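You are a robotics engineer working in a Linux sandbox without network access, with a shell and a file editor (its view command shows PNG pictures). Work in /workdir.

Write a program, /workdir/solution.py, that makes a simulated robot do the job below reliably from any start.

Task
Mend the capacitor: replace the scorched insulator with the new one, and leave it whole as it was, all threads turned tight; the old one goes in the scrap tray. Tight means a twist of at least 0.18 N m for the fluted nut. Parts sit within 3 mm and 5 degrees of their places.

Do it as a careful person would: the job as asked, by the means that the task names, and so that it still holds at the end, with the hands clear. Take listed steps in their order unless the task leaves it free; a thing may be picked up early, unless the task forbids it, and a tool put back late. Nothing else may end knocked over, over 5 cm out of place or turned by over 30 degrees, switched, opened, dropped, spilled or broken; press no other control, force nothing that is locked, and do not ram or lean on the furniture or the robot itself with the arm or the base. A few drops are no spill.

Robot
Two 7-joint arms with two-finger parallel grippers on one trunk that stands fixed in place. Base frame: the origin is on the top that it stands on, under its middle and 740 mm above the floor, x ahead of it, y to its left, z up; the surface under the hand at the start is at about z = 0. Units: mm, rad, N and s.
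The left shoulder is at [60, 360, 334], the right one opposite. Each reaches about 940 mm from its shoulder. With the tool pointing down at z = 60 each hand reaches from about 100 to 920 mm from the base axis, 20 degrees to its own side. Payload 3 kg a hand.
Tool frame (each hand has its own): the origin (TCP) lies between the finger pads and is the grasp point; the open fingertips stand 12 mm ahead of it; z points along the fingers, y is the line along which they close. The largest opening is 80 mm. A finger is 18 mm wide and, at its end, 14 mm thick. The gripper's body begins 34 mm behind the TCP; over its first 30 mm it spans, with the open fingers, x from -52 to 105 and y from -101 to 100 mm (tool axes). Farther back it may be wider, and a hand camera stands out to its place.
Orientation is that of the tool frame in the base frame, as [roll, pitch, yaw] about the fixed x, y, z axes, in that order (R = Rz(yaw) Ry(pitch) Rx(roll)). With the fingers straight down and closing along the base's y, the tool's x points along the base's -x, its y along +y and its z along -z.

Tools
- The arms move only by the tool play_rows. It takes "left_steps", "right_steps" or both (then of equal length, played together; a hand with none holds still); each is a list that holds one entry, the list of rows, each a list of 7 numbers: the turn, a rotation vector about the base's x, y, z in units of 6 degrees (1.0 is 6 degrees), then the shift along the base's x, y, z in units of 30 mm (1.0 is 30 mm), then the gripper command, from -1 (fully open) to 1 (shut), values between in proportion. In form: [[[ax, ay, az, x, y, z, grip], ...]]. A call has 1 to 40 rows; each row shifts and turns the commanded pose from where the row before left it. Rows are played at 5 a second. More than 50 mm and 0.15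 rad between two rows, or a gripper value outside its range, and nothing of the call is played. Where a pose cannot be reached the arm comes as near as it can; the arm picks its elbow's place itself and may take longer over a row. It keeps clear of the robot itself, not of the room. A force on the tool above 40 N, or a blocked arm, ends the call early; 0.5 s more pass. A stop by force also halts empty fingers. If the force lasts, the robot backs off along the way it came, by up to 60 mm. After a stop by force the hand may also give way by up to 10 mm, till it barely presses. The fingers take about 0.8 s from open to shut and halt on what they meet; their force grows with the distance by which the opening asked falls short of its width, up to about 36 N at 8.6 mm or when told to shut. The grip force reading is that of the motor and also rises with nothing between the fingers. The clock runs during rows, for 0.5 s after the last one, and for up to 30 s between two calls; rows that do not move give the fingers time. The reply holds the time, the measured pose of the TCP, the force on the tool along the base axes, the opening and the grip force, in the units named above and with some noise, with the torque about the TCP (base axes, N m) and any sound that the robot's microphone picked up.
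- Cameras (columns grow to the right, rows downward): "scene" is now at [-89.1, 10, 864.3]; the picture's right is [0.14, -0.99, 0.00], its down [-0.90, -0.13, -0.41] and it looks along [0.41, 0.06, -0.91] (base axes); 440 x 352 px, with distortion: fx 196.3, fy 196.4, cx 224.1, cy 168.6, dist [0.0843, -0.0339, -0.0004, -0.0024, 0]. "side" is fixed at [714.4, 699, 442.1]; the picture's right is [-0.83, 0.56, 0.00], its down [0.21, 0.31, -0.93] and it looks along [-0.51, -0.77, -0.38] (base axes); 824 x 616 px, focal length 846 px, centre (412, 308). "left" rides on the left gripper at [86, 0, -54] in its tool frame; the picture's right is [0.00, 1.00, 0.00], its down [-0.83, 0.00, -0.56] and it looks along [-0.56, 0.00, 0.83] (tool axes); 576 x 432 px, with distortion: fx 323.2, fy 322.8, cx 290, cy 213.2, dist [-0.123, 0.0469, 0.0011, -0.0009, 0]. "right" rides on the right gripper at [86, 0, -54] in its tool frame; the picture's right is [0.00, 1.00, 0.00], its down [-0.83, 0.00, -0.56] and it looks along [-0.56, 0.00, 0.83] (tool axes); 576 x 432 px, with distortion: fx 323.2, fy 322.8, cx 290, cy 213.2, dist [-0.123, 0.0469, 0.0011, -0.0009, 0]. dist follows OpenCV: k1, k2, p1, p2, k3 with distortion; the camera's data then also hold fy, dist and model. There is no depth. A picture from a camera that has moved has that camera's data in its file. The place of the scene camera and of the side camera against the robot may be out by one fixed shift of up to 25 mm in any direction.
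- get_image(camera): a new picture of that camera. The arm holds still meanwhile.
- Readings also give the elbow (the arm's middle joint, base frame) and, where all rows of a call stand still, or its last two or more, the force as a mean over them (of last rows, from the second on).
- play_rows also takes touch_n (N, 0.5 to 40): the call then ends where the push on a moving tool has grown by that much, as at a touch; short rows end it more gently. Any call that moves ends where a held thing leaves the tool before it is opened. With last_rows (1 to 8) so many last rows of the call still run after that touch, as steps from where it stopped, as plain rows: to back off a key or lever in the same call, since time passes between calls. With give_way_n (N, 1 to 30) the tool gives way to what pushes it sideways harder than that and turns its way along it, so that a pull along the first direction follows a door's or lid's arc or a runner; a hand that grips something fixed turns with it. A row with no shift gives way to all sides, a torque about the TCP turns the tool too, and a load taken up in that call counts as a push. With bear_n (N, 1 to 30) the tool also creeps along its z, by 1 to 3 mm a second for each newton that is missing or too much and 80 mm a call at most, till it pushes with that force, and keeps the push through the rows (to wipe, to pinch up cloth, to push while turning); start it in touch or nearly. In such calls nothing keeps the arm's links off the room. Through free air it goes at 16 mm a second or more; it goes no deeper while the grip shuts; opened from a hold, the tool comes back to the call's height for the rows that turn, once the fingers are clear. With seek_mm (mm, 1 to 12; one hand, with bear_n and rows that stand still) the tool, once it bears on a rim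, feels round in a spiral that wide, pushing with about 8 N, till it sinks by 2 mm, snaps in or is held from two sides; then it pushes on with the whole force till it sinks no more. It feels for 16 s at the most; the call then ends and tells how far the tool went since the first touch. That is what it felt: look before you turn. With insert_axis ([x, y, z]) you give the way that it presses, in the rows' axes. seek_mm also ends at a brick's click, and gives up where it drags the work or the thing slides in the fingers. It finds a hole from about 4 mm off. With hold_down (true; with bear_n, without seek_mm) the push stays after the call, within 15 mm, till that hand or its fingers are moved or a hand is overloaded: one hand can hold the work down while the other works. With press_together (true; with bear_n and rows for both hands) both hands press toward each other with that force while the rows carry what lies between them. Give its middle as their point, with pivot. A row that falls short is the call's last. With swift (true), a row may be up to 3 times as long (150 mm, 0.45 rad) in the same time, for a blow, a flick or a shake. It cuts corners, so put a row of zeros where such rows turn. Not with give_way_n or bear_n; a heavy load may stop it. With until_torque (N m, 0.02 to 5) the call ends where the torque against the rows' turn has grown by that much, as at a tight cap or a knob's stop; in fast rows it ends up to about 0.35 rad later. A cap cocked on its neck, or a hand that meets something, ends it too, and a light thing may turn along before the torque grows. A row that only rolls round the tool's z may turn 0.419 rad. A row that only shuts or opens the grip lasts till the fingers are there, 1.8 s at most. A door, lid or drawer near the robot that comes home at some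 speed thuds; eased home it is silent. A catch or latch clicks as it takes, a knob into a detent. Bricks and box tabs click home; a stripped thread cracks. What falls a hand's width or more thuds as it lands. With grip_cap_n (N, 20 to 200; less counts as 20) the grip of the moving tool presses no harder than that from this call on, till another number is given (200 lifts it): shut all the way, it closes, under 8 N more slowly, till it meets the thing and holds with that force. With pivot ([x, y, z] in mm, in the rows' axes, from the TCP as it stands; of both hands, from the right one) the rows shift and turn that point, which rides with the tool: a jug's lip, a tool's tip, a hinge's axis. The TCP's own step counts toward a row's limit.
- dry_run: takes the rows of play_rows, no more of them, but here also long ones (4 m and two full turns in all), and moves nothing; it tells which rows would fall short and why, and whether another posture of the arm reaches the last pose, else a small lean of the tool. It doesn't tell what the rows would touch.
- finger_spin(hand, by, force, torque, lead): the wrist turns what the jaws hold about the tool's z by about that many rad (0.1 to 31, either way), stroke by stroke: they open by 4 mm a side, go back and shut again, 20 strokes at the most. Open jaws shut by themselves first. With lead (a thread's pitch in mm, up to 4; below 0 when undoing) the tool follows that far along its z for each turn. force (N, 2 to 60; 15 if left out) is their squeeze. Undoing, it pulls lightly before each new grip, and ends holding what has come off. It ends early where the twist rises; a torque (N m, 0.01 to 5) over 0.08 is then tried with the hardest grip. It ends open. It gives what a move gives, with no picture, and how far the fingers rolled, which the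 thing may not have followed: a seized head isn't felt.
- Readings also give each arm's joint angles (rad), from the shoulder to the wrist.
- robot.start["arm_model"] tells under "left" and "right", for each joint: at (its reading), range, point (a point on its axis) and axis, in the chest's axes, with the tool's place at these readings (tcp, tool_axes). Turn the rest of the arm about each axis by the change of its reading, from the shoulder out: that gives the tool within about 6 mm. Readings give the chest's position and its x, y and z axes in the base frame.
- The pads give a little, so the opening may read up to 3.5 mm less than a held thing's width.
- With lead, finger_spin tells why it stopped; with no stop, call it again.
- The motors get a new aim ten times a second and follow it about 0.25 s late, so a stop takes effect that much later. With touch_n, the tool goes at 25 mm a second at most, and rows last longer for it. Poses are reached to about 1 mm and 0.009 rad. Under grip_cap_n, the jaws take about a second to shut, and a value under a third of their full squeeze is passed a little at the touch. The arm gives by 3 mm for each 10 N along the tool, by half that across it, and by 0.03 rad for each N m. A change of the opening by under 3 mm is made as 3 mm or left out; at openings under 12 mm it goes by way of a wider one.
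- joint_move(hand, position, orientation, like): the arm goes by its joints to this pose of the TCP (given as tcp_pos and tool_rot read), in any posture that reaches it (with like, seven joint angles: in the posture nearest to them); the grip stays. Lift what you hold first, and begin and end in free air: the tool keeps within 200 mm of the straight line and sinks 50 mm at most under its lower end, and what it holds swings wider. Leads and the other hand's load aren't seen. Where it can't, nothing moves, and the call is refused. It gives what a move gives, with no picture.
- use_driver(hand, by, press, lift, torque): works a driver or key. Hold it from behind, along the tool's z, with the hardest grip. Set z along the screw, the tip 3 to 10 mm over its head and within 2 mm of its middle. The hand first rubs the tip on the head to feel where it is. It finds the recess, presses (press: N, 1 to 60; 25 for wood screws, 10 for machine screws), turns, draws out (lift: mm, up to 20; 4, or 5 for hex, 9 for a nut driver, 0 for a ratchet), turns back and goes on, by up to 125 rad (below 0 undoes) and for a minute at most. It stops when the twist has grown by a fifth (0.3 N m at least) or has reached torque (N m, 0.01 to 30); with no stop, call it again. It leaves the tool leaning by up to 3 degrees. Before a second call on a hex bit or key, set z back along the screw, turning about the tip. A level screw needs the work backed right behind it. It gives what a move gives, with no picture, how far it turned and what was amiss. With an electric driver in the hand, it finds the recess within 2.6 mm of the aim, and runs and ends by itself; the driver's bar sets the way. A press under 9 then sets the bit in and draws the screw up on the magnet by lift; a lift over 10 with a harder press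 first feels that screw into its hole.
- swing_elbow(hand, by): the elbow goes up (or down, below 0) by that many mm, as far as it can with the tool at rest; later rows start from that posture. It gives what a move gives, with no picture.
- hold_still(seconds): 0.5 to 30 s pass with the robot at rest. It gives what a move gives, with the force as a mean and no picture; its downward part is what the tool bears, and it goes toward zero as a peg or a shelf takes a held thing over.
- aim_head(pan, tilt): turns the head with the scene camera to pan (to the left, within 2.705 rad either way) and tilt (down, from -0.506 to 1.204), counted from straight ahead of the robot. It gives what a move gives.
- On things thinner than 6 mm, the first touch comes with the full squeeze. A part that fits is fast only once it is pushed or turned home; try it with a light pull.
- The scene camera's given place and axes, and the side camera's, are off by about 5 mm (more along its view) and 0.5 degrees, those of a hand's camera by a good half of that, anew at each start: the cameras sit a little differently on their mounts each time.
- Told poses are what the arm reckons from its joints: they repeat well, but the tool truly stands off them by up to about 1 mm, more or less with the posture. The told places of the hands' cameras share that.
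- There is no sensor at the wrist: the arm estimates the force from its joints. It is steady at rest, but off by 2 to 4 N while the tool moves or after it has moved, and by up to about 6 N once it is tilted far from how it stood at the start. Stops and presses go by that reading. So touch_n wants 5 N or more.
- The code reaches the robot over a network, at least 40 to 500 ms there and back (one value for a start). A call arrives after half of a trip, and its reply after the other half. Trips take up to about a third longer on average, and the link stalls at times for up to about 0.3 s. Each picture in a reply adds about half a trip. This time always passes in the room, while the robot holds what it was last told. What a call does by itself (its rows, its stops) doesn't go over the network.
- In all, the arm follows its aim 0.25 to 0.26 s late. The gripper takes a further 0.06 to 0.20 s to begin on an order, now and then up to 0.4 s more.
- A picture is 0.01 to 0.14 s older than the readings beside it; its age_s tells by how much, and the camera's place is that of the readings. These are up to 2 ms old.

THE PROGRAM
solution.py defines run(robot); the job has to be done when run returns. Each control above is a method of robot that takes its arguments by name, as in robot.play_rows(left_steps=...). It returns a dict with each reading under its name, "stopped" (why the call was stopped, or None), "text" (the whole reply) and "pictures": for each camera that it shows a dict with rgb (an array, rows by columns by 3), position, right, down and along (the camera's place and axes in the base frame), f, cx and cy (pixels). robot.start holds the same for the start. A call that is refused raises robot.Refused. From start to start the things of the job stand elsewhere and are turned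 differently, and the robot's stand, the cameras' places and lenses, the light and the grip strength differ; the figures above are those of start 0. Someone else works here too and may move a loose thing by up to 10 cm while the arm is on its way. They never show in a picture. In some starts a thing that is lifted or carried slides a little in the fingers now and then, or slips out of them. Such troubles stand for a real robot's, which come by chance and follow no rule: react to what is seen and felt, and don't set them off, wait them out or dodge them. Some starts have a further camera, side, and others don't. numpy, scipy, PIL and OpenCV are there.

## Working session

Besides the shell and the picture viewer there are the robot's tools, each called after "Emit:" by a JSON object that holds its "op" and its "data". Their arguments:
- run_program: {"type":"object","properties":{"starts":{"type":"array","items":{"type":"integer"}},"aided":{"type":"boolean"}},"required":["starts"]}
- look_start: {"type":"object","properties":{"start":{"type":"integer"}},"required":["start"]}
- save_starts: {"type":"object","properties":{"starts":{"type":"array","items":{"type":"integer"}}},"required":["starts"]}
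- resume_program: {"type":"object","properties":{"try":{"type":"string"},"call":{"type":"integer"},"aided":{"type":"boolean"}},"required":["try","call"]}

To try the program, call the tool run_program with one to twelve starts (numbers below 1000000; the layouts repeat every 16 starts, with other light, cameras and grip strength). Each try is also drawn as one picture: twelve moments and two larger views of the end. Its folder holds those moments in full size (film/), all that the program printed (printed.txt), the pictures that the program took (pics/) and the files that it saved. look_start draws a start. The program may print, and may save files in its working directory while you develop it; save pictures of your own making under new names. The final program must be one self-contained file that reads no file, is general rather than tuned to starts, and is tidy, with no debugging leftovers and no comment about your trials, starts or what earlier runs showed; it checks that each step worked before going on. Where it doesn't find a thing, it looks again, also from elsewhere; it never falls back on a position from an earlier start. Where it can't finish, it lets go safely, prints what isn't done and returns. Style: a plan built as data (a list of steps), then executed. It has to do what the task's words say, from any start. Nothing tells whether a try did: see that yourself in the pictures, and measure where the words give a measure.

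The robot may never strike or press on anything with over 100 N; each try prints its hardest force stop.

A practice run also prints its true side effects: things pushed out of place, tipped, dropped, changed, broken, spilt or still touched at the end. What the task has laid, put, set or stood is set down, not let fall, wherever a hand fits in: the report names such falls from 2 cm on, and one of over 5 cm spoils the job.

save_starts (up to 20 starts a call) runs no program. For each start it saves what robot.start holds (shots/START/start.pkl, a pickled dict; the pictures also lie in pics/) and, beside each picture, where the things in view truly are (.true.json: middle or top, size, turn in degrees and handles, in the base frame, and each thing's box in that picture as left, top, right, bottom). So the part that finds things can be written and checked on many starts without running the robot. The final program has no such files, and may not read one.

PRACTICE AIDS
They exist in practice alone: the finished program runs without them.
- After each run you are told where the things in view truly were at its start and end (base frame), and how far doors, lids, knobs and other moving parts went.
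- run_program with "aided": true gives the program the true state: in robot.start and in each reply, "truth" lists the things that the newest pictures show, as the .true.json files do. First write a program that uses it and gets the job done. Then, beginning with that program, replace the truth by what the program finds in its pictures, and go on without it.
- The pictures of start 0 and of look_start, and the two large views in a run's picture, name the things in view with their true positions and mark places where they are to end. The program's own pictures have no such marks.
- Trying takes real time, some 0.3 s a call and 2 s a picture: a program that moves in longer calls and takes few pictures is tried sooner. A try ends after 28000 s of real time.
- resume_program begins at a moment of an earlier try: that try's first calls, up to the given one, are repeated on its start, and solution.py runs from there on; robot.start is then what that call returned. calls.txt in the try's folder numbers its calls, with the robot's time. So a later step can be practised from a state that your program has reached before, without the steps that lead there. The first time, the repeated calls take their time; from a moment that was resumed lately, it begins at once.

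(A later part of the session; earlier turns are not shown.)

Emit:
{"op": "run_program", "data": {"starts": [1,2,3,5,6,7,8,10,11,12,13,15], "aided": true}}

```text
start 1: the program ran to its end; ended at 1142 s after 656 calls; force stops 0; side effects: none; picture: runs/019_start1/film.png
truly, at the start (base frame, mm): capacitor chassis middle [161.0, 142.0, 46.0], turned -156.0 degrees; stand-off middle [207.0, 162.0, 28.0], turned -156.0 degrees; stand-off middle [116.0, 121.0, 28.0], turned -156.0 degrees; new insulator middle [238.0, -97.0, 25.0], turned -111.0 degrees; terminal plate middle [161.0, 142.0, 72.0], turned -156.0 degrees; clamp bridge middle [161.0, 142.0, 64.0], turned -156.0 degrees; fluted nut middle [207.0, 162.0, 76.0], turned -156.0 degrees; fluted nut middle [116.0, 121.0, 76.0], turned -156.0 degrees; scorched insulator middle [161.0, 142.0, 50.0], turned -156.0 degrees; scrap top [400.0, -182.0, 4.0], turned -93.0 degrees; leaflet middle [584.0, 117.0, 133.0], turned -92.0 degrees; spares carton middle [650.0, 600.0, 85.0], turned -93.0 degrees; scrap tray middle [400.0, -182.0, 18.0], turned -93.0 degrees; plate rest middle [240.0, 350.0, 11.0], turned -90.0 degrees; insulator rest middle [238.0, -97.0, 11.0], turned -111.0 degrees
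truly, at the end (base frame, mm): capacitor chassis middle [162.0, 141.0, 46.0], turned -156.0 degrees; stand-off middle [208.0, 161.0, 28.0], turned -156.0 degrees; stand-off middle [116.0, 120.0, 28.0], turned -156.0 degrees; new insulator middle [162.0, 141.0, 50.0], turned -156.0 degrees; terminal plate middle [162.0, 142.0, 72.0], turned -156.0 degrees; clamp bridge middle [162.0, 142.0, 64.0], turned -156.0 degrees; fluted nut middle [208.0, 161.0, 76.0], turned -111.0 degrees; fluted nut middle [116.0, 120.0, 76.0], turned -128.0 degrees; scorched insulator middle [399.0, -184.0, 7.0], turned 86.0 degrees; scrap top [399.0, -183.0, 4.0], turned -94.0 degrees; plate rest middle [240.0, 350.0, 11.0], turned -90.0 degrees; insulator rest middle [238.0, -97.0, 11.0], turned -111.0 degrees
screw tight second nut: the capacitor has moved
screw tight second nut: the capacitor has moved
screw tight second nut: the capacitor has moved
screw tight second nut: the capacitor has moved
The capacitor is mended and the scorched insulator lies in the scrap tray.
calls 656 clock 1142 real 2063

start 2: the program ran to its end; ended at 1039 s after 677 calls; force stops 0; side effects: none; picture: runs/019_start2/film.png
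truly, at the start (base frame, mm): capacitor chassis middle [275.0, 159.0, 46.0], turned -32.0 degrees; stand-off middle [232.0, 185.0, 28.0], turned -32.0 degrees; stand-off middle [317.0, 133.0, 28.0], turned -32.0 degrees; lower plate middle [275.0, 159.0, 45.0], turned -32.0 degrees; new insulator middle [133.0, -87.0, 25.0], turned -75.0 degrees; terminal plate middle [275.0, 159.0, 72.0], turned -32.0 degrees; clamp bridge middle [275.0, 159.0, 64.0], turned -32.0 degrees; fluted nut middle [232.0, 185.0, 76.0], turned -32.0 degrees; fluted nut middle [317.0, 133.0, 76.0], turned -32.0 degrees; scorched insulator middle [275.0, 159.0, 50.0], turned -32.0 degrees; scrap top [314.0, -101.0, 4.0], turned -113.0 degrees; leaflet middle [585.0, 149.0, 133.0], turned -103.0 degrees; plate rest middle [240.0, 400.0, 11.0], turned -90.0 degrees; spares carton middle [650.0, 650.0, 85.0], turned -93.0 degrees
truly, at the end (base frame, mm): capacitor chassis middle [275.0, 157.0, 46.0], turned -31.0 degrees; stand-off middle [232.0, 183.0, 28.0], turned -31.0 degrees; stand-off middle [317.0, 131.0, 28.0], turned -31.0 degrees; lower plate middle [275.0, 157.0, 45.0], turned -31.0 degrees; new insulator middle [274.0, 158.0, 50.0], turned 149.0 degrees; terminal plate middle [274.0, 157.0, 72.0], turned -31.0 degrees; clamp bridge middle [275.0, 158.0, 64.0], turned -31.0 degrees; fluted nut middle [232.0, 183.0, 76.0], turned 77.0 degrees; fluted nut middle [317.0, 131.0, 76.0], turned 64.0 degrees; scorched insulator middle [315.0, -101.0, 7.0], turned -114.0 degrees; scrap top [315.0, -102.0, 4.0], turned -113.0 degrees; plate rest middle [240.0, 400.0, 11.0], turned -90.0 degrees; leaflet middle [585.0, 149.0, 133.0], turned -103.0 degrees; insulator rest middle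 [133.0, -87.0, 11.0], turned -75.0 degrees; scrap tray middle [315.0, -102.0, 18.0], turned -113.0 degrees
screw tight second nut: the capacitor has moved
screw tight second nut: the capacitor has moved
screw tight second nut: the capacitor has moved
screw tight second nut: the capacitor has moved
screw tight second nut: the capacitor has moved
screw tight second nut: the capacitor has moved
Not done: screw tight second nut; put back capacitor; inspect capacitor; withdraw
calls 677 clock 1039 real 1885

start 3: the program ran to its end; ended at 293 s after 201 calls; force stops 0; side effects: none; picture: runs/019_start3/film.png
truly, at the start (base frame, mm): capacitor chassis middle [182.0, 147.0, 46.0], turned -83.0 degrees; stand-off middle [176.0, 196.0, 28.0], turned -83.0 degrees; stand-off middle [188.0, 97.0, 28.0], turned -83.0 degrees; new insulator middle [192.0, -78.0, 25.0], turned -68.0 degrees; terminal plate middle [182.0, 147.0, 72.0], turned -83.0 degrees; clamp bridge middle [182.0, 147.0, 64.0], turned -83.0 degrees; fluted nut middle [176.0, 196.0, 76.0], turned -83.0 degrees; fluted nut middle [188.0, 97.0, 76.0], turned -83.0 degrees; scorched insulator middle [182.0, 147.0, 50.0], turned -83.0 degrees; scrap top [366.0, -123.0, 4.0], turned -87.0 degrees; leaflet middle [466.0, 253.0, 133.0], turned -80.0 degrees; scrap tray middle [366.0, -123.0, 18.0], turned -87.0 degrees; spares carton middle [650.0, 650.0, 85.0], turned -93.0 degrees; plate rest middle [240.0, 400.0, 11.0], turned -90.0 degrees
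truly, at the end (base frame, mm): capacitor chassis middle [181.0, 145.0, 46.0], turned -83.0 degrees; stand-off middle [175.0, 195.0, 28.0], turned -83.0 degrees; stand-off middle [187.0, 96.0, 28.0], turned -83.0 degrees; new insulator middle [192.0, -78.0, 25.0], turned -68.0 degrees; terminal plate middle [181.0, 145.0, 72.0], turned -83.0 degrees; clamp bridge middle [181.0, 145.0, 64.0], turned -83.0 degrees; fluted nut middle [175.0, 195.0, 76.0], turned -83.0 degrees; fluted nut middle [-6.0, 121.0, 7.0], turned 162.0 degrees; scorched insulator middle [181.0, 145.0, 50.0], turned -83.0 degrees; scrap top [366.0, -123.0, 4.0], turned -87.0 degrees; insulator rest middle [192.0, -78.0, 11.0], turned -68.0 degrees
take off first nut: the first nut slipped out of the fingers
take off first nut: the first nut slipped out of the fingers
take off first nut: the right hand has no way to grip the first nut
take off first nut: the right hand has no way to grip the first nut
take off first nut: the right hand has no way to grip the first nut
take off first nut: the right hand has no way to grip the first nut
Not done: take off first nut; take off second nut; take off clamp bridge; take off terminal plate; scrap scorched insulator; put on new insulator; put on terminal plate; put on clamp bridge; put on first nut; screw tight first nut; put on second nut; screw tight second nut; put back capacitor; inspect capacitor; withdraw
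calls 201 clock 293 real 429

start 5: the program ran to its end; ended at 636 s after 447 calls; force stops 0; side effects: none; picture: runs/019_start5/film.png
truly, at the start (base frame, mm): capacitor chassis middle [191.0, 123.0, 46.0], turned -88.0 degrees; stand-off middle [189.0, 173.0, 28.0], turned -88.0 degrees; stand-off middle [192.0, 73.0, 28.0], turned -88.0 degrees; lower plate middle [191.0, 123.0, 45.0], turned -88.0 degrees; new insulator middle [250.0, -95.0, 25.0], turned -102.0 degrees; terminal plate middle [191.0, 123.0, 72.0], turned -88.0 degrees; clamp bridge middle [191.0, 123.0, 64.0], turned -88.0 degrees; fluted nut middle [189.0, 173.0, 76.0], turned -88.0 degrees; fluted nut middle [192.0, 73.0, 76.0], turned -88.0 degrees; scorched insulator middle [191.0, 123.0, 50.0], turned -88.0 degrees; scrap top [475.0, -114.0, 4.0], turned -93.0 degrees; leaflet middle [447.0, 254.0, 133.0], turned -88.0 degrees; spares carton middle [650.0, 650.0, 85.0], turned -93.0 degrees; scrap tray middle [475.0, -114.0, 18.0], turned -93.0 degrees
truly, at the end (base frame, mm): capacitor chassis middle [190.0, 123.0, 46.0], turned -88.0 degrees; stand-off middle [189.0, 173.0, 28.0], turned -89.0 degrees; stand-off middle [192.0, 73.0, 28.0], turned -88.0 degrees; lower plate middle [190.0, 123.0, 45.0], turned -89.0 degrees; new insulator middle [190.0, 122.0, 51.0], turned -89.0 degrees; terminal plate middle [190.0, 122.0, 72.0], turned -88.0 degrees; clamp bridge middle [190.0, 123.0, 64.0], turned -89.0 degrees; fluted nut middle [152.0, -44.0, 7.0], turned -121.0 degrees; fluted nut middle [386.0, -23.0, 7.0], turned -28.0 degrees; scorched insulator middle [479.0, -111.0, 7.0], turned -93.0 degrees; scrap top [478.0, -114.0, 4.0], turned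 -93.0 degrees; insulator rest middle [250.0, -95.0, 11.0], turned -102.0 degrees; scrap tray middle [478.0, -114.0, 18.0], turned -93.0 degrees; leaflet middle [447.0, 254.0, 133.0], turned -88.0 degrees
take off terminal plate: the jaws did not shut on the terminal plate
take off terminal plate: the jaws did not shut on the terminal plate
take off terminal plate: the jaws did not shut on the terminal plate
put on first nut: the jaws did not shut on the first nut
put on first nut: the right hand has no way to grip the first nut
put on first nut: the right hand has no way to grip the first nut
put on first nut: the right hand has no way to grip the first nut
put on first nut: the right hand has no way to grip the first nut
put on first nut: the right hand has no way to grip the first nut
Not done: put on first nut; screw tight first nut; put on second nut; screw tight second nut; put back capacitor; inspect capacitor; withdraw
calls 447 clock 636 real 1079

start 6: the program ran to its end; ended at 211 s after 159 calls; force stops 0; side effects: none; picture: runs/019_start6/film.png
truly, at the start (base frame, mm): capacitor chassis middle [223.0, 245.0, 46.0], turned -70.0 degrees; stand-off middle [206.0, 291.0, 28.0], turned -70.0 degrees; stand-off middle [241.0, 198.0, 28.0], turned -70.0 degrees; new insulator middle [251.0, -47.0, 25.0], turned -92.0 degrees; terminal plate middle [223.0, 245.0, 72.0], turned -70.0 degrees; clamp bridge middle [223.0, 245.0, 64.0], turned -70.0 degrees; fluted nut middle [206.0, 291.0, 76.0], turned -70.0 degrees; fluted nut middle [241.0, 198.0, 76.0], turned -70.0 degrees; scorched insulator middle [223.0, 245.0, 50.0], turned -70.0 degrees; scrap top [433.0, -38.0, 4.0], turned -70.0 degrees; scrap tray middle [433.0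, -38.0, 18.0], turned -70.0 degrees; leaflet middle [510.0, 359.0, 133.0], turned -95.0 degrees; plate rest middle [240.0, 500.0, 11.0], turned -90.0 degrees; insulator rest middle [251.0, -47.0, 11.0], turned -92.0 degrees; spares carton middle [650.0, 750.0, 85.0], turned -93.0 degrees
truly, at the end (base frame, mm): capacitor chassis middle [223.0, 244.0, 46.0], turned -70.0 degrees; stand-off middle [206.0, 291.0, 28.0], turned -70.0 degrees; stand-off middle [240.0, 197.0, 28.0], turned -70.0 degrees; new insulator middle [251.0, -47.0, 25.0], turned -92.0 degrees; terminal plate middle [223.0, 244.0, 72.0], turned -70.0 degrees; clamp bridge middle [223.0, 244.0, 64.0], turned -70.0 degrees; fluted nut middle [206.0, 291.0, 76.0], turned -70.0 degrees; fluted nut middle [296.0, 340.0, 7.0], turned 16.0 degrees; scorched insulator middle [223.0, 244.0, 50.0], turned -70.0 degrees; scrap top [433.0, -38.0, 4.0], turned -70.0 degrees; leaflet middle [510.0, 359.0, 133.0], turned -95.0 degrees; plate rest middle [240.0, 500.0, 11.0], turned -90.0 degrees
take off second nut: the right hand has no way to grip the second nut
take off second nut: the right hand has no way to grip the second nut
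take off second nut: the right hand has no way to grip the second nut
take off second nut: the right hand has no way to grip the second nut
take off second nut: the right hand has no way to grip the second nut
take off second nut: the right hand has no way to grip the second nut
Not done: take off second nut; take off clamp bridge; take off terminal plate; scrap scorched insulator; put on new insulator; put on terminal plate; put on clamp bridge; put on first nut; screw tight first nut; put on second nut; screw tight second nut; put back capacitor; inspect capacitor; withdraw
calls 159 clock 211 real 324

start 7: the program ran to its end; ended at 376 s after 256 calls; force stops 0; side effects: none; picture: runs/019_start7/film.png
truly, at the start (base frame, mm): capacitor chassis middle [173.0, 149.0, 46.0], turned -78.0 degrees; stand-off middle [162.0, 198.0, 28.0], turned -78.0 degrees; stand-off middle [183.0, 100.0, 28.0], turned -78.0 degrees; lower plate middle [173.0, 149.0, 45.0], turned -78.0 degrees; new insulator middle [344.0, -193.0, 25.0], turned -62.0 degrees; terminal plate middle [173.0, 149.0, 72.0], turned -78.0 degrees; clamp bridge middle [173.0, 149.0, 64.0], turned -78.0 degrees; fluted nut middle [162.0, 198.0, 76.0], turned -78.0 degrees; fluted nut middle [183.0, 100.0, 76.0], turned -78.0 degrees; scorched insulator middle [173.0, 149.0, 50.0], turned -78.0 degrees; scrap top [359.0, 50.0, 4.0], turned -86.0 degrees; leaflet middle [574.0, 105.0, 133.0], turned -95.0 degrees; spares carton middle [650.0, 600.0, 85.0], turned -93.0 degrees; scrap tray middle [359.0, 50.0, 18.0], turned -86.0 degrees; insulator rest middle [344.0, -193.0, 11.0], turned -62.0 degrees; plate rest middle [240.0, 350.0, 11.0], turned -90.0 degrees
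truly, at the end (base frame, mm): capacitor chassis middle [172.0, 148.0, 46.0], turned -79.0 degrees; stand-off middle [162.0, 197.0, 28.0], turned -79.0 degrees; stand-off middle [182.0, 99.0, 28.0], turned -79.0 degrees; lower plate middle [172.0, 148.0, 45.0], turned -79.0 degrees; new insulator middle [344.0, -193.0, 25.0], turned -62.0 degrees; terminal plate middle [172.0, 148.0, 72.0], turned -79.0 degrees; clamp bridge middle [172.0, 148.0, 64.0], turned -79.0 degrees; fluted nut middle [162.0, 197.0, 76.0], turned -79.0 degrees; fluted nut middle [44.0, 136.0, 7.0], turned -176.0 degrees; scorched insulator middle [172.0, 148.0, 50.0], turned -79.0 degrees; scrap top [359.0, 50.0, 4.0], turned -86.0 degrees; plate rest middle [240.0, 350.0, 11.0], turned -90.0 degrees; scrap tray middle [359.0, 50.0, 18.0], turned -86.0 degrees
survey leaflet, capacitor: not found: capacitor
survey leaflet, capacitor: not found: capacitor
survey leaflet, capacitor: not found: capacitor
survey leaflet, capacitor: not found: capacitor
take off second nut: the hand has no room to turn the second nut
take off second nut: the hand has no room to turn the second nut
take off second nut: the hand has no room to turn the second nut
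take off second nut: the hand has no room to turn the second nut
take off second nut: the hand has no room to turn the second nut
take off second nut: the hand has no room to turn the second nut
Not done: take off second nut; take off clamp bridge; take off terminal plate; scrap scorched insulator; put on new insulator; put on terminal plate; put on clamp bridge; put on first nut; screw tight first nut; put on second nut; screw tight second nut; put back capacitor; inspect capacitor; withdraw
calls 256 clock 376 real 493

start 8: the program ran to its end; ended at 612 s after 299 calls; force stops 0; side effects: none; picture: runs/019_start8/film.png
truly, at the start (base frame, mm): capacitor chassis middle [283.0, 87.0, 46.0], turned -67.0 degrees; stand-off middle [264.0, 133.0, 28.0], turned -67.0 degrees; stand-off middle [302.0, 41.0, 28.0], turned -67.0 degrees; new insulator middle [110.0, -142.0, 25.0], turned -111.0 degrees; terminal plate middle [283.0, 87.0, 72.0], turned -67.0 degrees; clamp bridge middle [283.0, 87.0, 64.0], turned -67.0 degrees; fluted nut middle [264.0, 133.0, 76.0], turned -67.0 degrees; fluted nut middle [302.0, 41.0, 76.0], turned -67.0 degrees; scorched insulator middle [283.0, 87.0, 50.0], turned -67.0 degrees; scrap top [397.0, -231.0, 4.0], turned -109.0 degrees; leaflet middle [531.0, 149.0, 133.0], turned -91.0 degrees; scrap tray middle [397.0, -231.0, 18.0], turned -109.0 degrees; plate rest middle [240.0, 300.0, 11.0], turned -90.0 degrees; spares carton middle [650.0, 550.0, 85.0], turned -93.0 degrees
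truly, at the end (base frame, mm): capacitor chassis middle [282.0, 86.0, 46.0], turned -68.0 degrees; stand-off middle [264.0, 132.0, 28.0], turned -68.0 degrees; stand-off middle [301.0, 40.0, 28.0], turned -68.0 degrees; lower plate middle [282.0, 86.0, 45.0], turned -68.0 degrees; new insulator middle [110.0, -142.0, 25.0], turned -111.0 degrees; terminal plate middle [79.0, 136.0, 19.0], turned -67.0 degrees; clamp bridge middle [272.0, -115.0, 5.0], turned -134.0 degrees; fluted nut middle [320.0, 268.0, 7.0], turned 18.0 degrees; fluted nut middle [152.0, 17.0, 7.0], turned 53.0 degrees; scorched insulator middle [396.0, -227.0, 7.0], turned -109.0 degrees; scrap top [396.0, -231.0, 4.0], turned -109.0 degrees; insulator rest middle [110.0, -142.0, 11.0], turned -111.0 degrees; scrap tray middle [396.0, -231.0, 18.0], turned -109.0 degrees
put on new insulator: the left hand has no way to look from
put on new insulator: the left arm fell short of its goal
put on new insulator: the left arm fell short of its goal
put on new insulator: the left arm fell short of its goal
put on new insulator: the left arm fell short of its goal
put on new insulator: the left arm fell short of its goal
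Not done: put on new insulator; put on terminal plate; put on clamp bridge; put on first nut; screw tight first nut; put on second nut; screw tight second nut; put back capacitor; inspect capacitor; withdraw
calls 299 clock 612 real 1029

start 10: the program ran to its end; ended at 568 s after 354 calls; force stops 0; side effects: none; picture: runs/019_start10/film.png
truly, at the start (base frame, mm): capacitor chassis middle [225.0, 221.0, 46.0], turned -90.0 degrees; new insulator middle [125.0, -9.0, 25.0], turned -82.0 degrees; terminal plate middle [225.0, 221.0, 72.0], turned -90.0 degrees; clamp bridge middle [225.0, 221.0, 64.0], turned -90.0 degrees; fluted nut middle [225.0, 271.0, 76.0], turned -90.0 degrees; fluted nut middle [224.0, 171.0, 76.0], turned -90.0 degrees; scorched insulator middle [225.0, 221.0, 50.0], turned -90.0 degrees; scrap top [386.0, 3.0, 4.0], turned -95.0 degrees; leaflet middle [569.0, 211.0, 133.0], turned -92.0 degrees; scrap tray middle [386.0, 3.0, 18.0], turned -95.0 degrees; spares carton middle [650.0, 750.0, 85.0], turned -93.0 degrees; plate rest middle [240.0, 500.0, 11.0], turned -90.0 degrees
truly, at the end (base frame, mm): capacitor chassis middle [224.0, 221.0, 46.0], turned -90.0 degrees; stand-off middle [224.0, 171.0, 28.0], turned -90.0 degrees; lower plate middle [224.0, 221.0, 45.0], turned -90.0 degrees; new insulator middle [125.0, -9.0, 25.0], turned -82.0 degrees; terminal plate middle [368.0, 220.0, 19.0], turned -90.0 degrees; clamp bridge middle [56.0, 159.0, 5.0], turned -90.0 degrees; fluted nut middle [320.0, -176.0, 7.0], turned -162.0 degrees; fluted nut middle [320.0, 352.0, 7.0], turned -30.0 degrees; scorched insulator middle [498.0, -177.0, 3.0], turned -90.0 degrees; scrap top [386.0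, 3.0, 4.0], turned -95.0 degrees; scrap tray middle [386.0, 3.0, 18.0], turned -95.0 degrees
survey leaflet, capacitor, scrap tray, new insulator: not found: new insulator
scrap scorched insulator: the right hand has no way to get into the scrap tray
scrap scorched insulator: the right hand has no way to get into the scrap tray
scrap scorched insulator: the right hand has no way to get into the scrap tray
scrap scorched insulator: the right hand has no way to get into the scrap tray
scrap scorched insulator: the right hand has no way to get into the scrap tray
scrap scorched insulator: the right hand has no way to get into the scrap tray
Not done: scrap scorched insulator; put on new insulator; put on terminal plate; put on clamp bridge; put on first nut; screw tight first nut; put on second nut; screw tight second nut; put back capacitor; inspect capacitor; withdraw
calls 354 clock 568 real 1177

start 11: the program ran to its end; ended at 1187 s after 686 calls; force stops 0; side effects: none; picture: runs/019_start11/film.png
truly, at the start (base frame, mm): capacitor chassis middle [233.0, 265.0, 46.0], turned -109.0 degrees; stand-off middle [250.0, 312.0, 28.0], turned -109.0 degrees; stand-off middle [217.0, 218.0, 28.0], turned -109.0 degrees; new insulator middle [155.0, -14.0, 25.0], turned -87.0 degrees; terminal plate middle [233.0, 265.0, 72.0], turned -109.0 degrees; clamp bridge middle [233.0, 265.0, 64.0], turned -109.0 degrees; fluted nut middle [250.0, 312.0, 76.0], turned -109.0 degrees; fluted nut middle [217.0, 218.0, 76.0], turned -109.0 degrees; scorched insulator middle [233.0, 265.0, 50.0], turned -109.0 degrees; scrap top [299.0, -68.0, 4.0], turned -107.0 degrees; leaflet middle [577.0, 166.0, 133.0], turned -80.0 degrees; plate rest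 middle [240.0, 500.0, 11.0], turned -90.0 degrees
truly, at the end (base frame, mm): capacitor chassis middle [243.0, 246.0, 46.0], turned -108.0 degrees; stand-off middle [260.0, 293.0, 28.0], turned -109.0 degrees; stand-off middle [228.0, 199.0, 28.0], turned -111.0 degrees; new insulator middle [244.0, 247.0, 50.0], turned 71.0 degrees; terminal plate middle [244.0, 247.0, 72.0], turned -109.0 degrees; clamp bridge middle [244.0, 246.0, 64.0], turned -109.0 degrees; fluted nut middle [259.0, 293.0, 83.0], turned -27.0 degrees; fluted nut middle [228.0, 198.0, 76.0], turned 122.0 degrees; scorched insulator middle [301.0, -68.0, 7.0], turned -108.0 degrees; scrap top [301.0, -69.0, 4.0], turned -108.0 degrees; plate rest middle [240.0, 500.0, 11.0], turned -90.0 degrees; leaflet middle [577.0, 166.0, 133.0], turned -80.0 degrees; insulator rest middle [155.0, -14.0, 11.0], turned -87.0 degrees; scrap tray middle [301.0, -69.0, 18.0], turned -108.0 degrees
put on new insulator: the new insulator slipped out of the fingers
put on new insulator: the right arm fell short of its goal
put on new insulator: the right arm fell short of its goal
screw tight first nut: the capacitor has moved
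screw tight first nut: the capacitor has moved
screw tight first nut: the capacitor has moved
screw tight first nut: the capacitor has moved
screw tight first nut: the capacitor has moved
screw tight second nut: the right arm fell short of its goal
screw tight second nut: the right arm fell short of its goal
screw tight second nut: the right arm fell short of its goal
screw tight second nut: the right arm fell short of its goal
screw tight second nut: the right arm fell short of its goal
screw tight second nut: the right arm fell short of its goal
While letting go: the right arm fell short of its goal
Not done: screw tight second nut; put back capacitor; inspect capacitor; withdraw
calls 686 clock 1186 real 2279

start 12: the program ran to its end; ended at 268 s after 139 calls; force stops 0; side effects: none; picture: runs/019_start12/film.png
truly, at the start (base frame, mm): capacitor chassis middle [218.0, 224.0, 46.0], turned -102.0 degrees; stand-off middle [229.0, 273.0, 28.0], turned -102.0 degrees; stand-off middle [207.0, 175.0, 28.0], turned -102.0 degrees; new insulator middle [253.0, -39.0, 25.0], turned -84.0 degrees; terminal plate middle [218.0, 224.0, 72.0], turned -102.0 degrees; clamp bridge middle [218.0, 224.0, 64.0], turned -102.0 degrees; fluted nut middle [229.0, 273.0, 76.0], turned -102.0 degrees; fluted nut middle [207.0, 175.0, 76.0], turned -102.0 degrees; scorched insulator middle [218.0, 224.0, 50.0], turned -102.0 degrees; scrap top [370.0, -70.0, 4.0], turned -90.0 degrees; leaflet middle [567.0, 106.0, 133.0], turned -81.0 degrees; scrap tray middle [370.0, -70.0, 18.0], turned -90.0 degrees; spares carton middle [650.0, 700.0, 85.0], turned -93.0 degrees; insulator rest middle [253.0, -39.0, 11.0], turned -84.0 degrees; plate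 rest middle [240.0, 450.0, 11.0], turned -90.0 degrees
truly, at the end (base frame, mm): capacitor chassis middle [218.0, 223.0, 46.0], turned -102.0 degrees; stand-off middle [229.0, 272.0, 28.0], turned -102.0 degrees; stand-off middle [207.0, 174.0, 28.0], turned -102.0 degrees; new insulator middle [253.0, -39.0, 25.0], turned -84.0 degrees; terminal plate middle [218.0, 223.0, 72.0], turned -102.0 degrees; clamp bridge middle [218.0, 223.0, 64.0], turned -102.0 degrees; fluted nut middle [229.0, 272.0, 76.0], turned -102.0 degrees; fluted nut middle [55.0, 136.0, 7.0], turned -19.0 degrees; scorched insulator middle [218.0, 223.0, 50.0], turned -102.0 degrees; scrap top [370.0, -70.0, 4.0], turned -90.0 degrees; plate rest middle [240.0, 450.0, 11.0], turned -90.0 degrees; insulator rest middle [253.0, -39.0, 11.0], turned -84.0 degrees; leaflet middle [567.0, 106.0, 133.0], turned -81.0 degrees; scrap tray middle [370.0, -70.0, 18.0], turned -90.0 degrees
take off second nut: the right arm fell short of its goal
take off second nut: the right arm fell short of its goal
take off second nut: the right arm fell short of its goal
take off second nut: the right arm fell short of its goal
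take off second nut: the right arm fell short of its goal
take off second nut: the right arm fell short of its goal
While letting go: the right arm fell short of its goal
Not done: take off second nut; take off clamp bridge; take off terminal plate; scrap scorched insulator; put on new insulator; put on terminal plate; put on clamp bridge; put on first nut; screw tight first nut; put on second nut; screw tight second nut; put back capacitor; inspect capacitor; withdraw
calls 139 clock 268 real 379

start 13: the program ran to its end; ended at 554 s after 363 calls; force stops 0; side effects: none; picture: runs/019_start13/film.png
truly, at the start (base frame, mm): capacitor chassis middle [300.0, 152.0, 46.0], turned -109.0 degrees; stand-off middle [316.0, 199.0, 28.0], turned -109.0 degrees; stand-off middle [283.0, 105.0, 28.0], turned -109.0 degrees; new insulator middle [235.0, -82.0, 25.0], turned -90.0 degrees; terminal plate middle [300.0, 152.0, 72.0], turned -109.0 degrees; clamp bridge middle [300.0, 152.0, 64.0], turned -109.0 degrees; fluted nut middle [316.0, 199.0, 76.0], turned -109.0 degrees; fluted nut middle [283.0, 105.0, 76.0], turned -109.0 degrees; scorched insulator middle [300.0, 152.0, 50.0], turned -109.0 degrees; scrap top [383.0, -166.0, 4.0], turned -104.0 degrees; leaflet middle [578.0, 207.0, 133.0], turned -95.0 degrees; spares carton middle [650.0, 650.0, 85.0], turned -93.0 degrees; scrap tray middle [383.0, -166.0, 18.0], turned -104.0 degrees; plate rest middle [240.0, 400.0, 11.0], turned -90.0 degrees
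truly, at the end (base frame, mm): capacitor chassis middle [299.0, 152.0, 46.0], turned -109.0 degrees; stand-off middle [316.0, 199.0, 28.0], turned -109.0 degrees; stand-off middle [283.0, 105.0, 28.0], turned -109.0 degrees; lower plate middle [299.0, 152.0, 45.0], turned -109.0 degrees; new insulator middle [300.0, 152.0, 51.0], turned 71.0 degrees; terminal plate middle [300.0, 151.0, 72.0], turned -109.0 degrees; clamp bridge middle [497.0, -87.0, 5.0], turned -110.0 degrees; fluted nut middle [151.0, -56.0, 7.0], turned -51.0 degrees; fluted nut middle [344.0, 329.0, 7.0], turned 16.0 degrees; scorched insulator middle [384.0, -164.0, 7.0], turned -104.0 degrees; scrap top [383.0, -166.0, 4.0], turned -104.0 degrees; scrap tray middle [383.0, -166.0, 18.0], turned -104.0 degrees; insulator rest middle [235.0, -82.0, 11.0], turned -90.0 degrees; leaflet middle [578.0, 207.0, 133.0], turned -95.0 degrees
survey leaflet, capacitor, scrap tray, new insulator: not found: capacitor
put on clamp bridge: the right hand has no way to grip the clamp bridge
put on clamp bridge: the right hand has no way to grip the clamp bridge
put on clamp bridge: the right hand has no way to grip the clamp bridge
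put on clamp bridge: the right hand has no way to grip the clamp bridge
put on clamp bridge: the right hand has no way to grip the clamp bridge
put on clamp bridge: the right hand has no way to grip the clamp bridge
Not done: put on clamp bridge; put on first nut; screw tight first nut; put on second nut; screw tight second nut; put back capacitor; inspect capacitor; withdraw
calls 363 clock 554 real 960

start 15: the program ran to its end; ended at 939 s after 548 calls; force stops 0; side effects: none; picture: runs/019_start15/film.png
truly, at the start (base frame, mm): capacitor chassis middle [121.0, 203.0, 46.0], turned -158.0 degrees; stand-off middle [167.0, 222.0, 28.0], turned -158.0 degrees; stand-off middle [75.0, 184.0, 28.0], turned -158.0 degrees; new insulator middle [174.0, -77.0, 25.0], turned -79.0 degrees; terminal plate middle [121.0, 203.0, 72.0], turned -158.0 degrees; clamp bridge middle [121.0, 203.0, 64.0], turned -158.0 degrees; fluted nut middle [167.0, 222.0, 76.0], turned -158.0 degrees; fluted nut middle [75.0, 184.0, 76.0], turned -158.0 degrees; scorched insulator middle [121.0, 203.0, 50.0], turned -158.0 degrees; scrap top [325.0, -104.0, 4.0], turned -103.0 degrees; leaflet middle [511.0, 267.0, 133.0], turned -87.0 degrees; spares carton middle [600.0, 700.0, 85.0], turned -93.0 degrees; plate rest middle [190.0, 450.0, 11.0], turned -90.0 degrees; scrap tray middle [325.0, -104.0, 18.0], turned -103.0 degrees
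truly, at the end (base frame, mm): capacitor chassis middle [148.0, 153.0, 46.0], turned -160.0 degrees; stand-off middle [194.0, 170.0, 28.0], turned -160.0 degrees; stand-off middle [101.0, 135.0, 28.0], turned -160.0 degrees; lower plate middle [148.0, 152.0, 45.0], turned -160.0 degrees; new insulator middle [147.0, 153.0, 50.0], turned -160.0 degrees; terminal plate middle [147.0, 153.0, 72.0], turned -160.0 degrees; clamp bridge middle [146.0, 153.0, 64.0], turned -160.0 degrees; fluted nut middle [194.0, 170.0, 76.0], turned -141.0 degrees; fluted nut middle [296.0, 221.0, 7.0], turned -86.0 degrees; scorched insulator middle [326.0, -104.0, 7.0], turned 77.0 degrees; scrap top [325.0, -105.0, 4.0], turned -103.0 degrees; insulator rest middle [174.0, -77.0, 11.0], turned -79.0 degrees; leaflet middle [511.0, 267.0, 133.0], turned -87.0 degrees; plate rest middle [190.0, 450.0, 11.0], turned -90.0 degrees; scrap tray middle [325.0, -105.0, 18.0], turned -103.0 degrees
screw tight first nut: the capacitor has moved
screw tight first nut: the capacitor has moved
screw tight first nut: the capacitor has moved
screw tight first nut: the capacitor has moved
screw tight first nut: the capacitor has moved
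screw tight first nut: the capacitor has moved
Not done: screw tight first nut; put on second nut; screw tight second nut; put back capacitor; inspect capacitor; withdraw
calls 548 clock 939 real 1684
```

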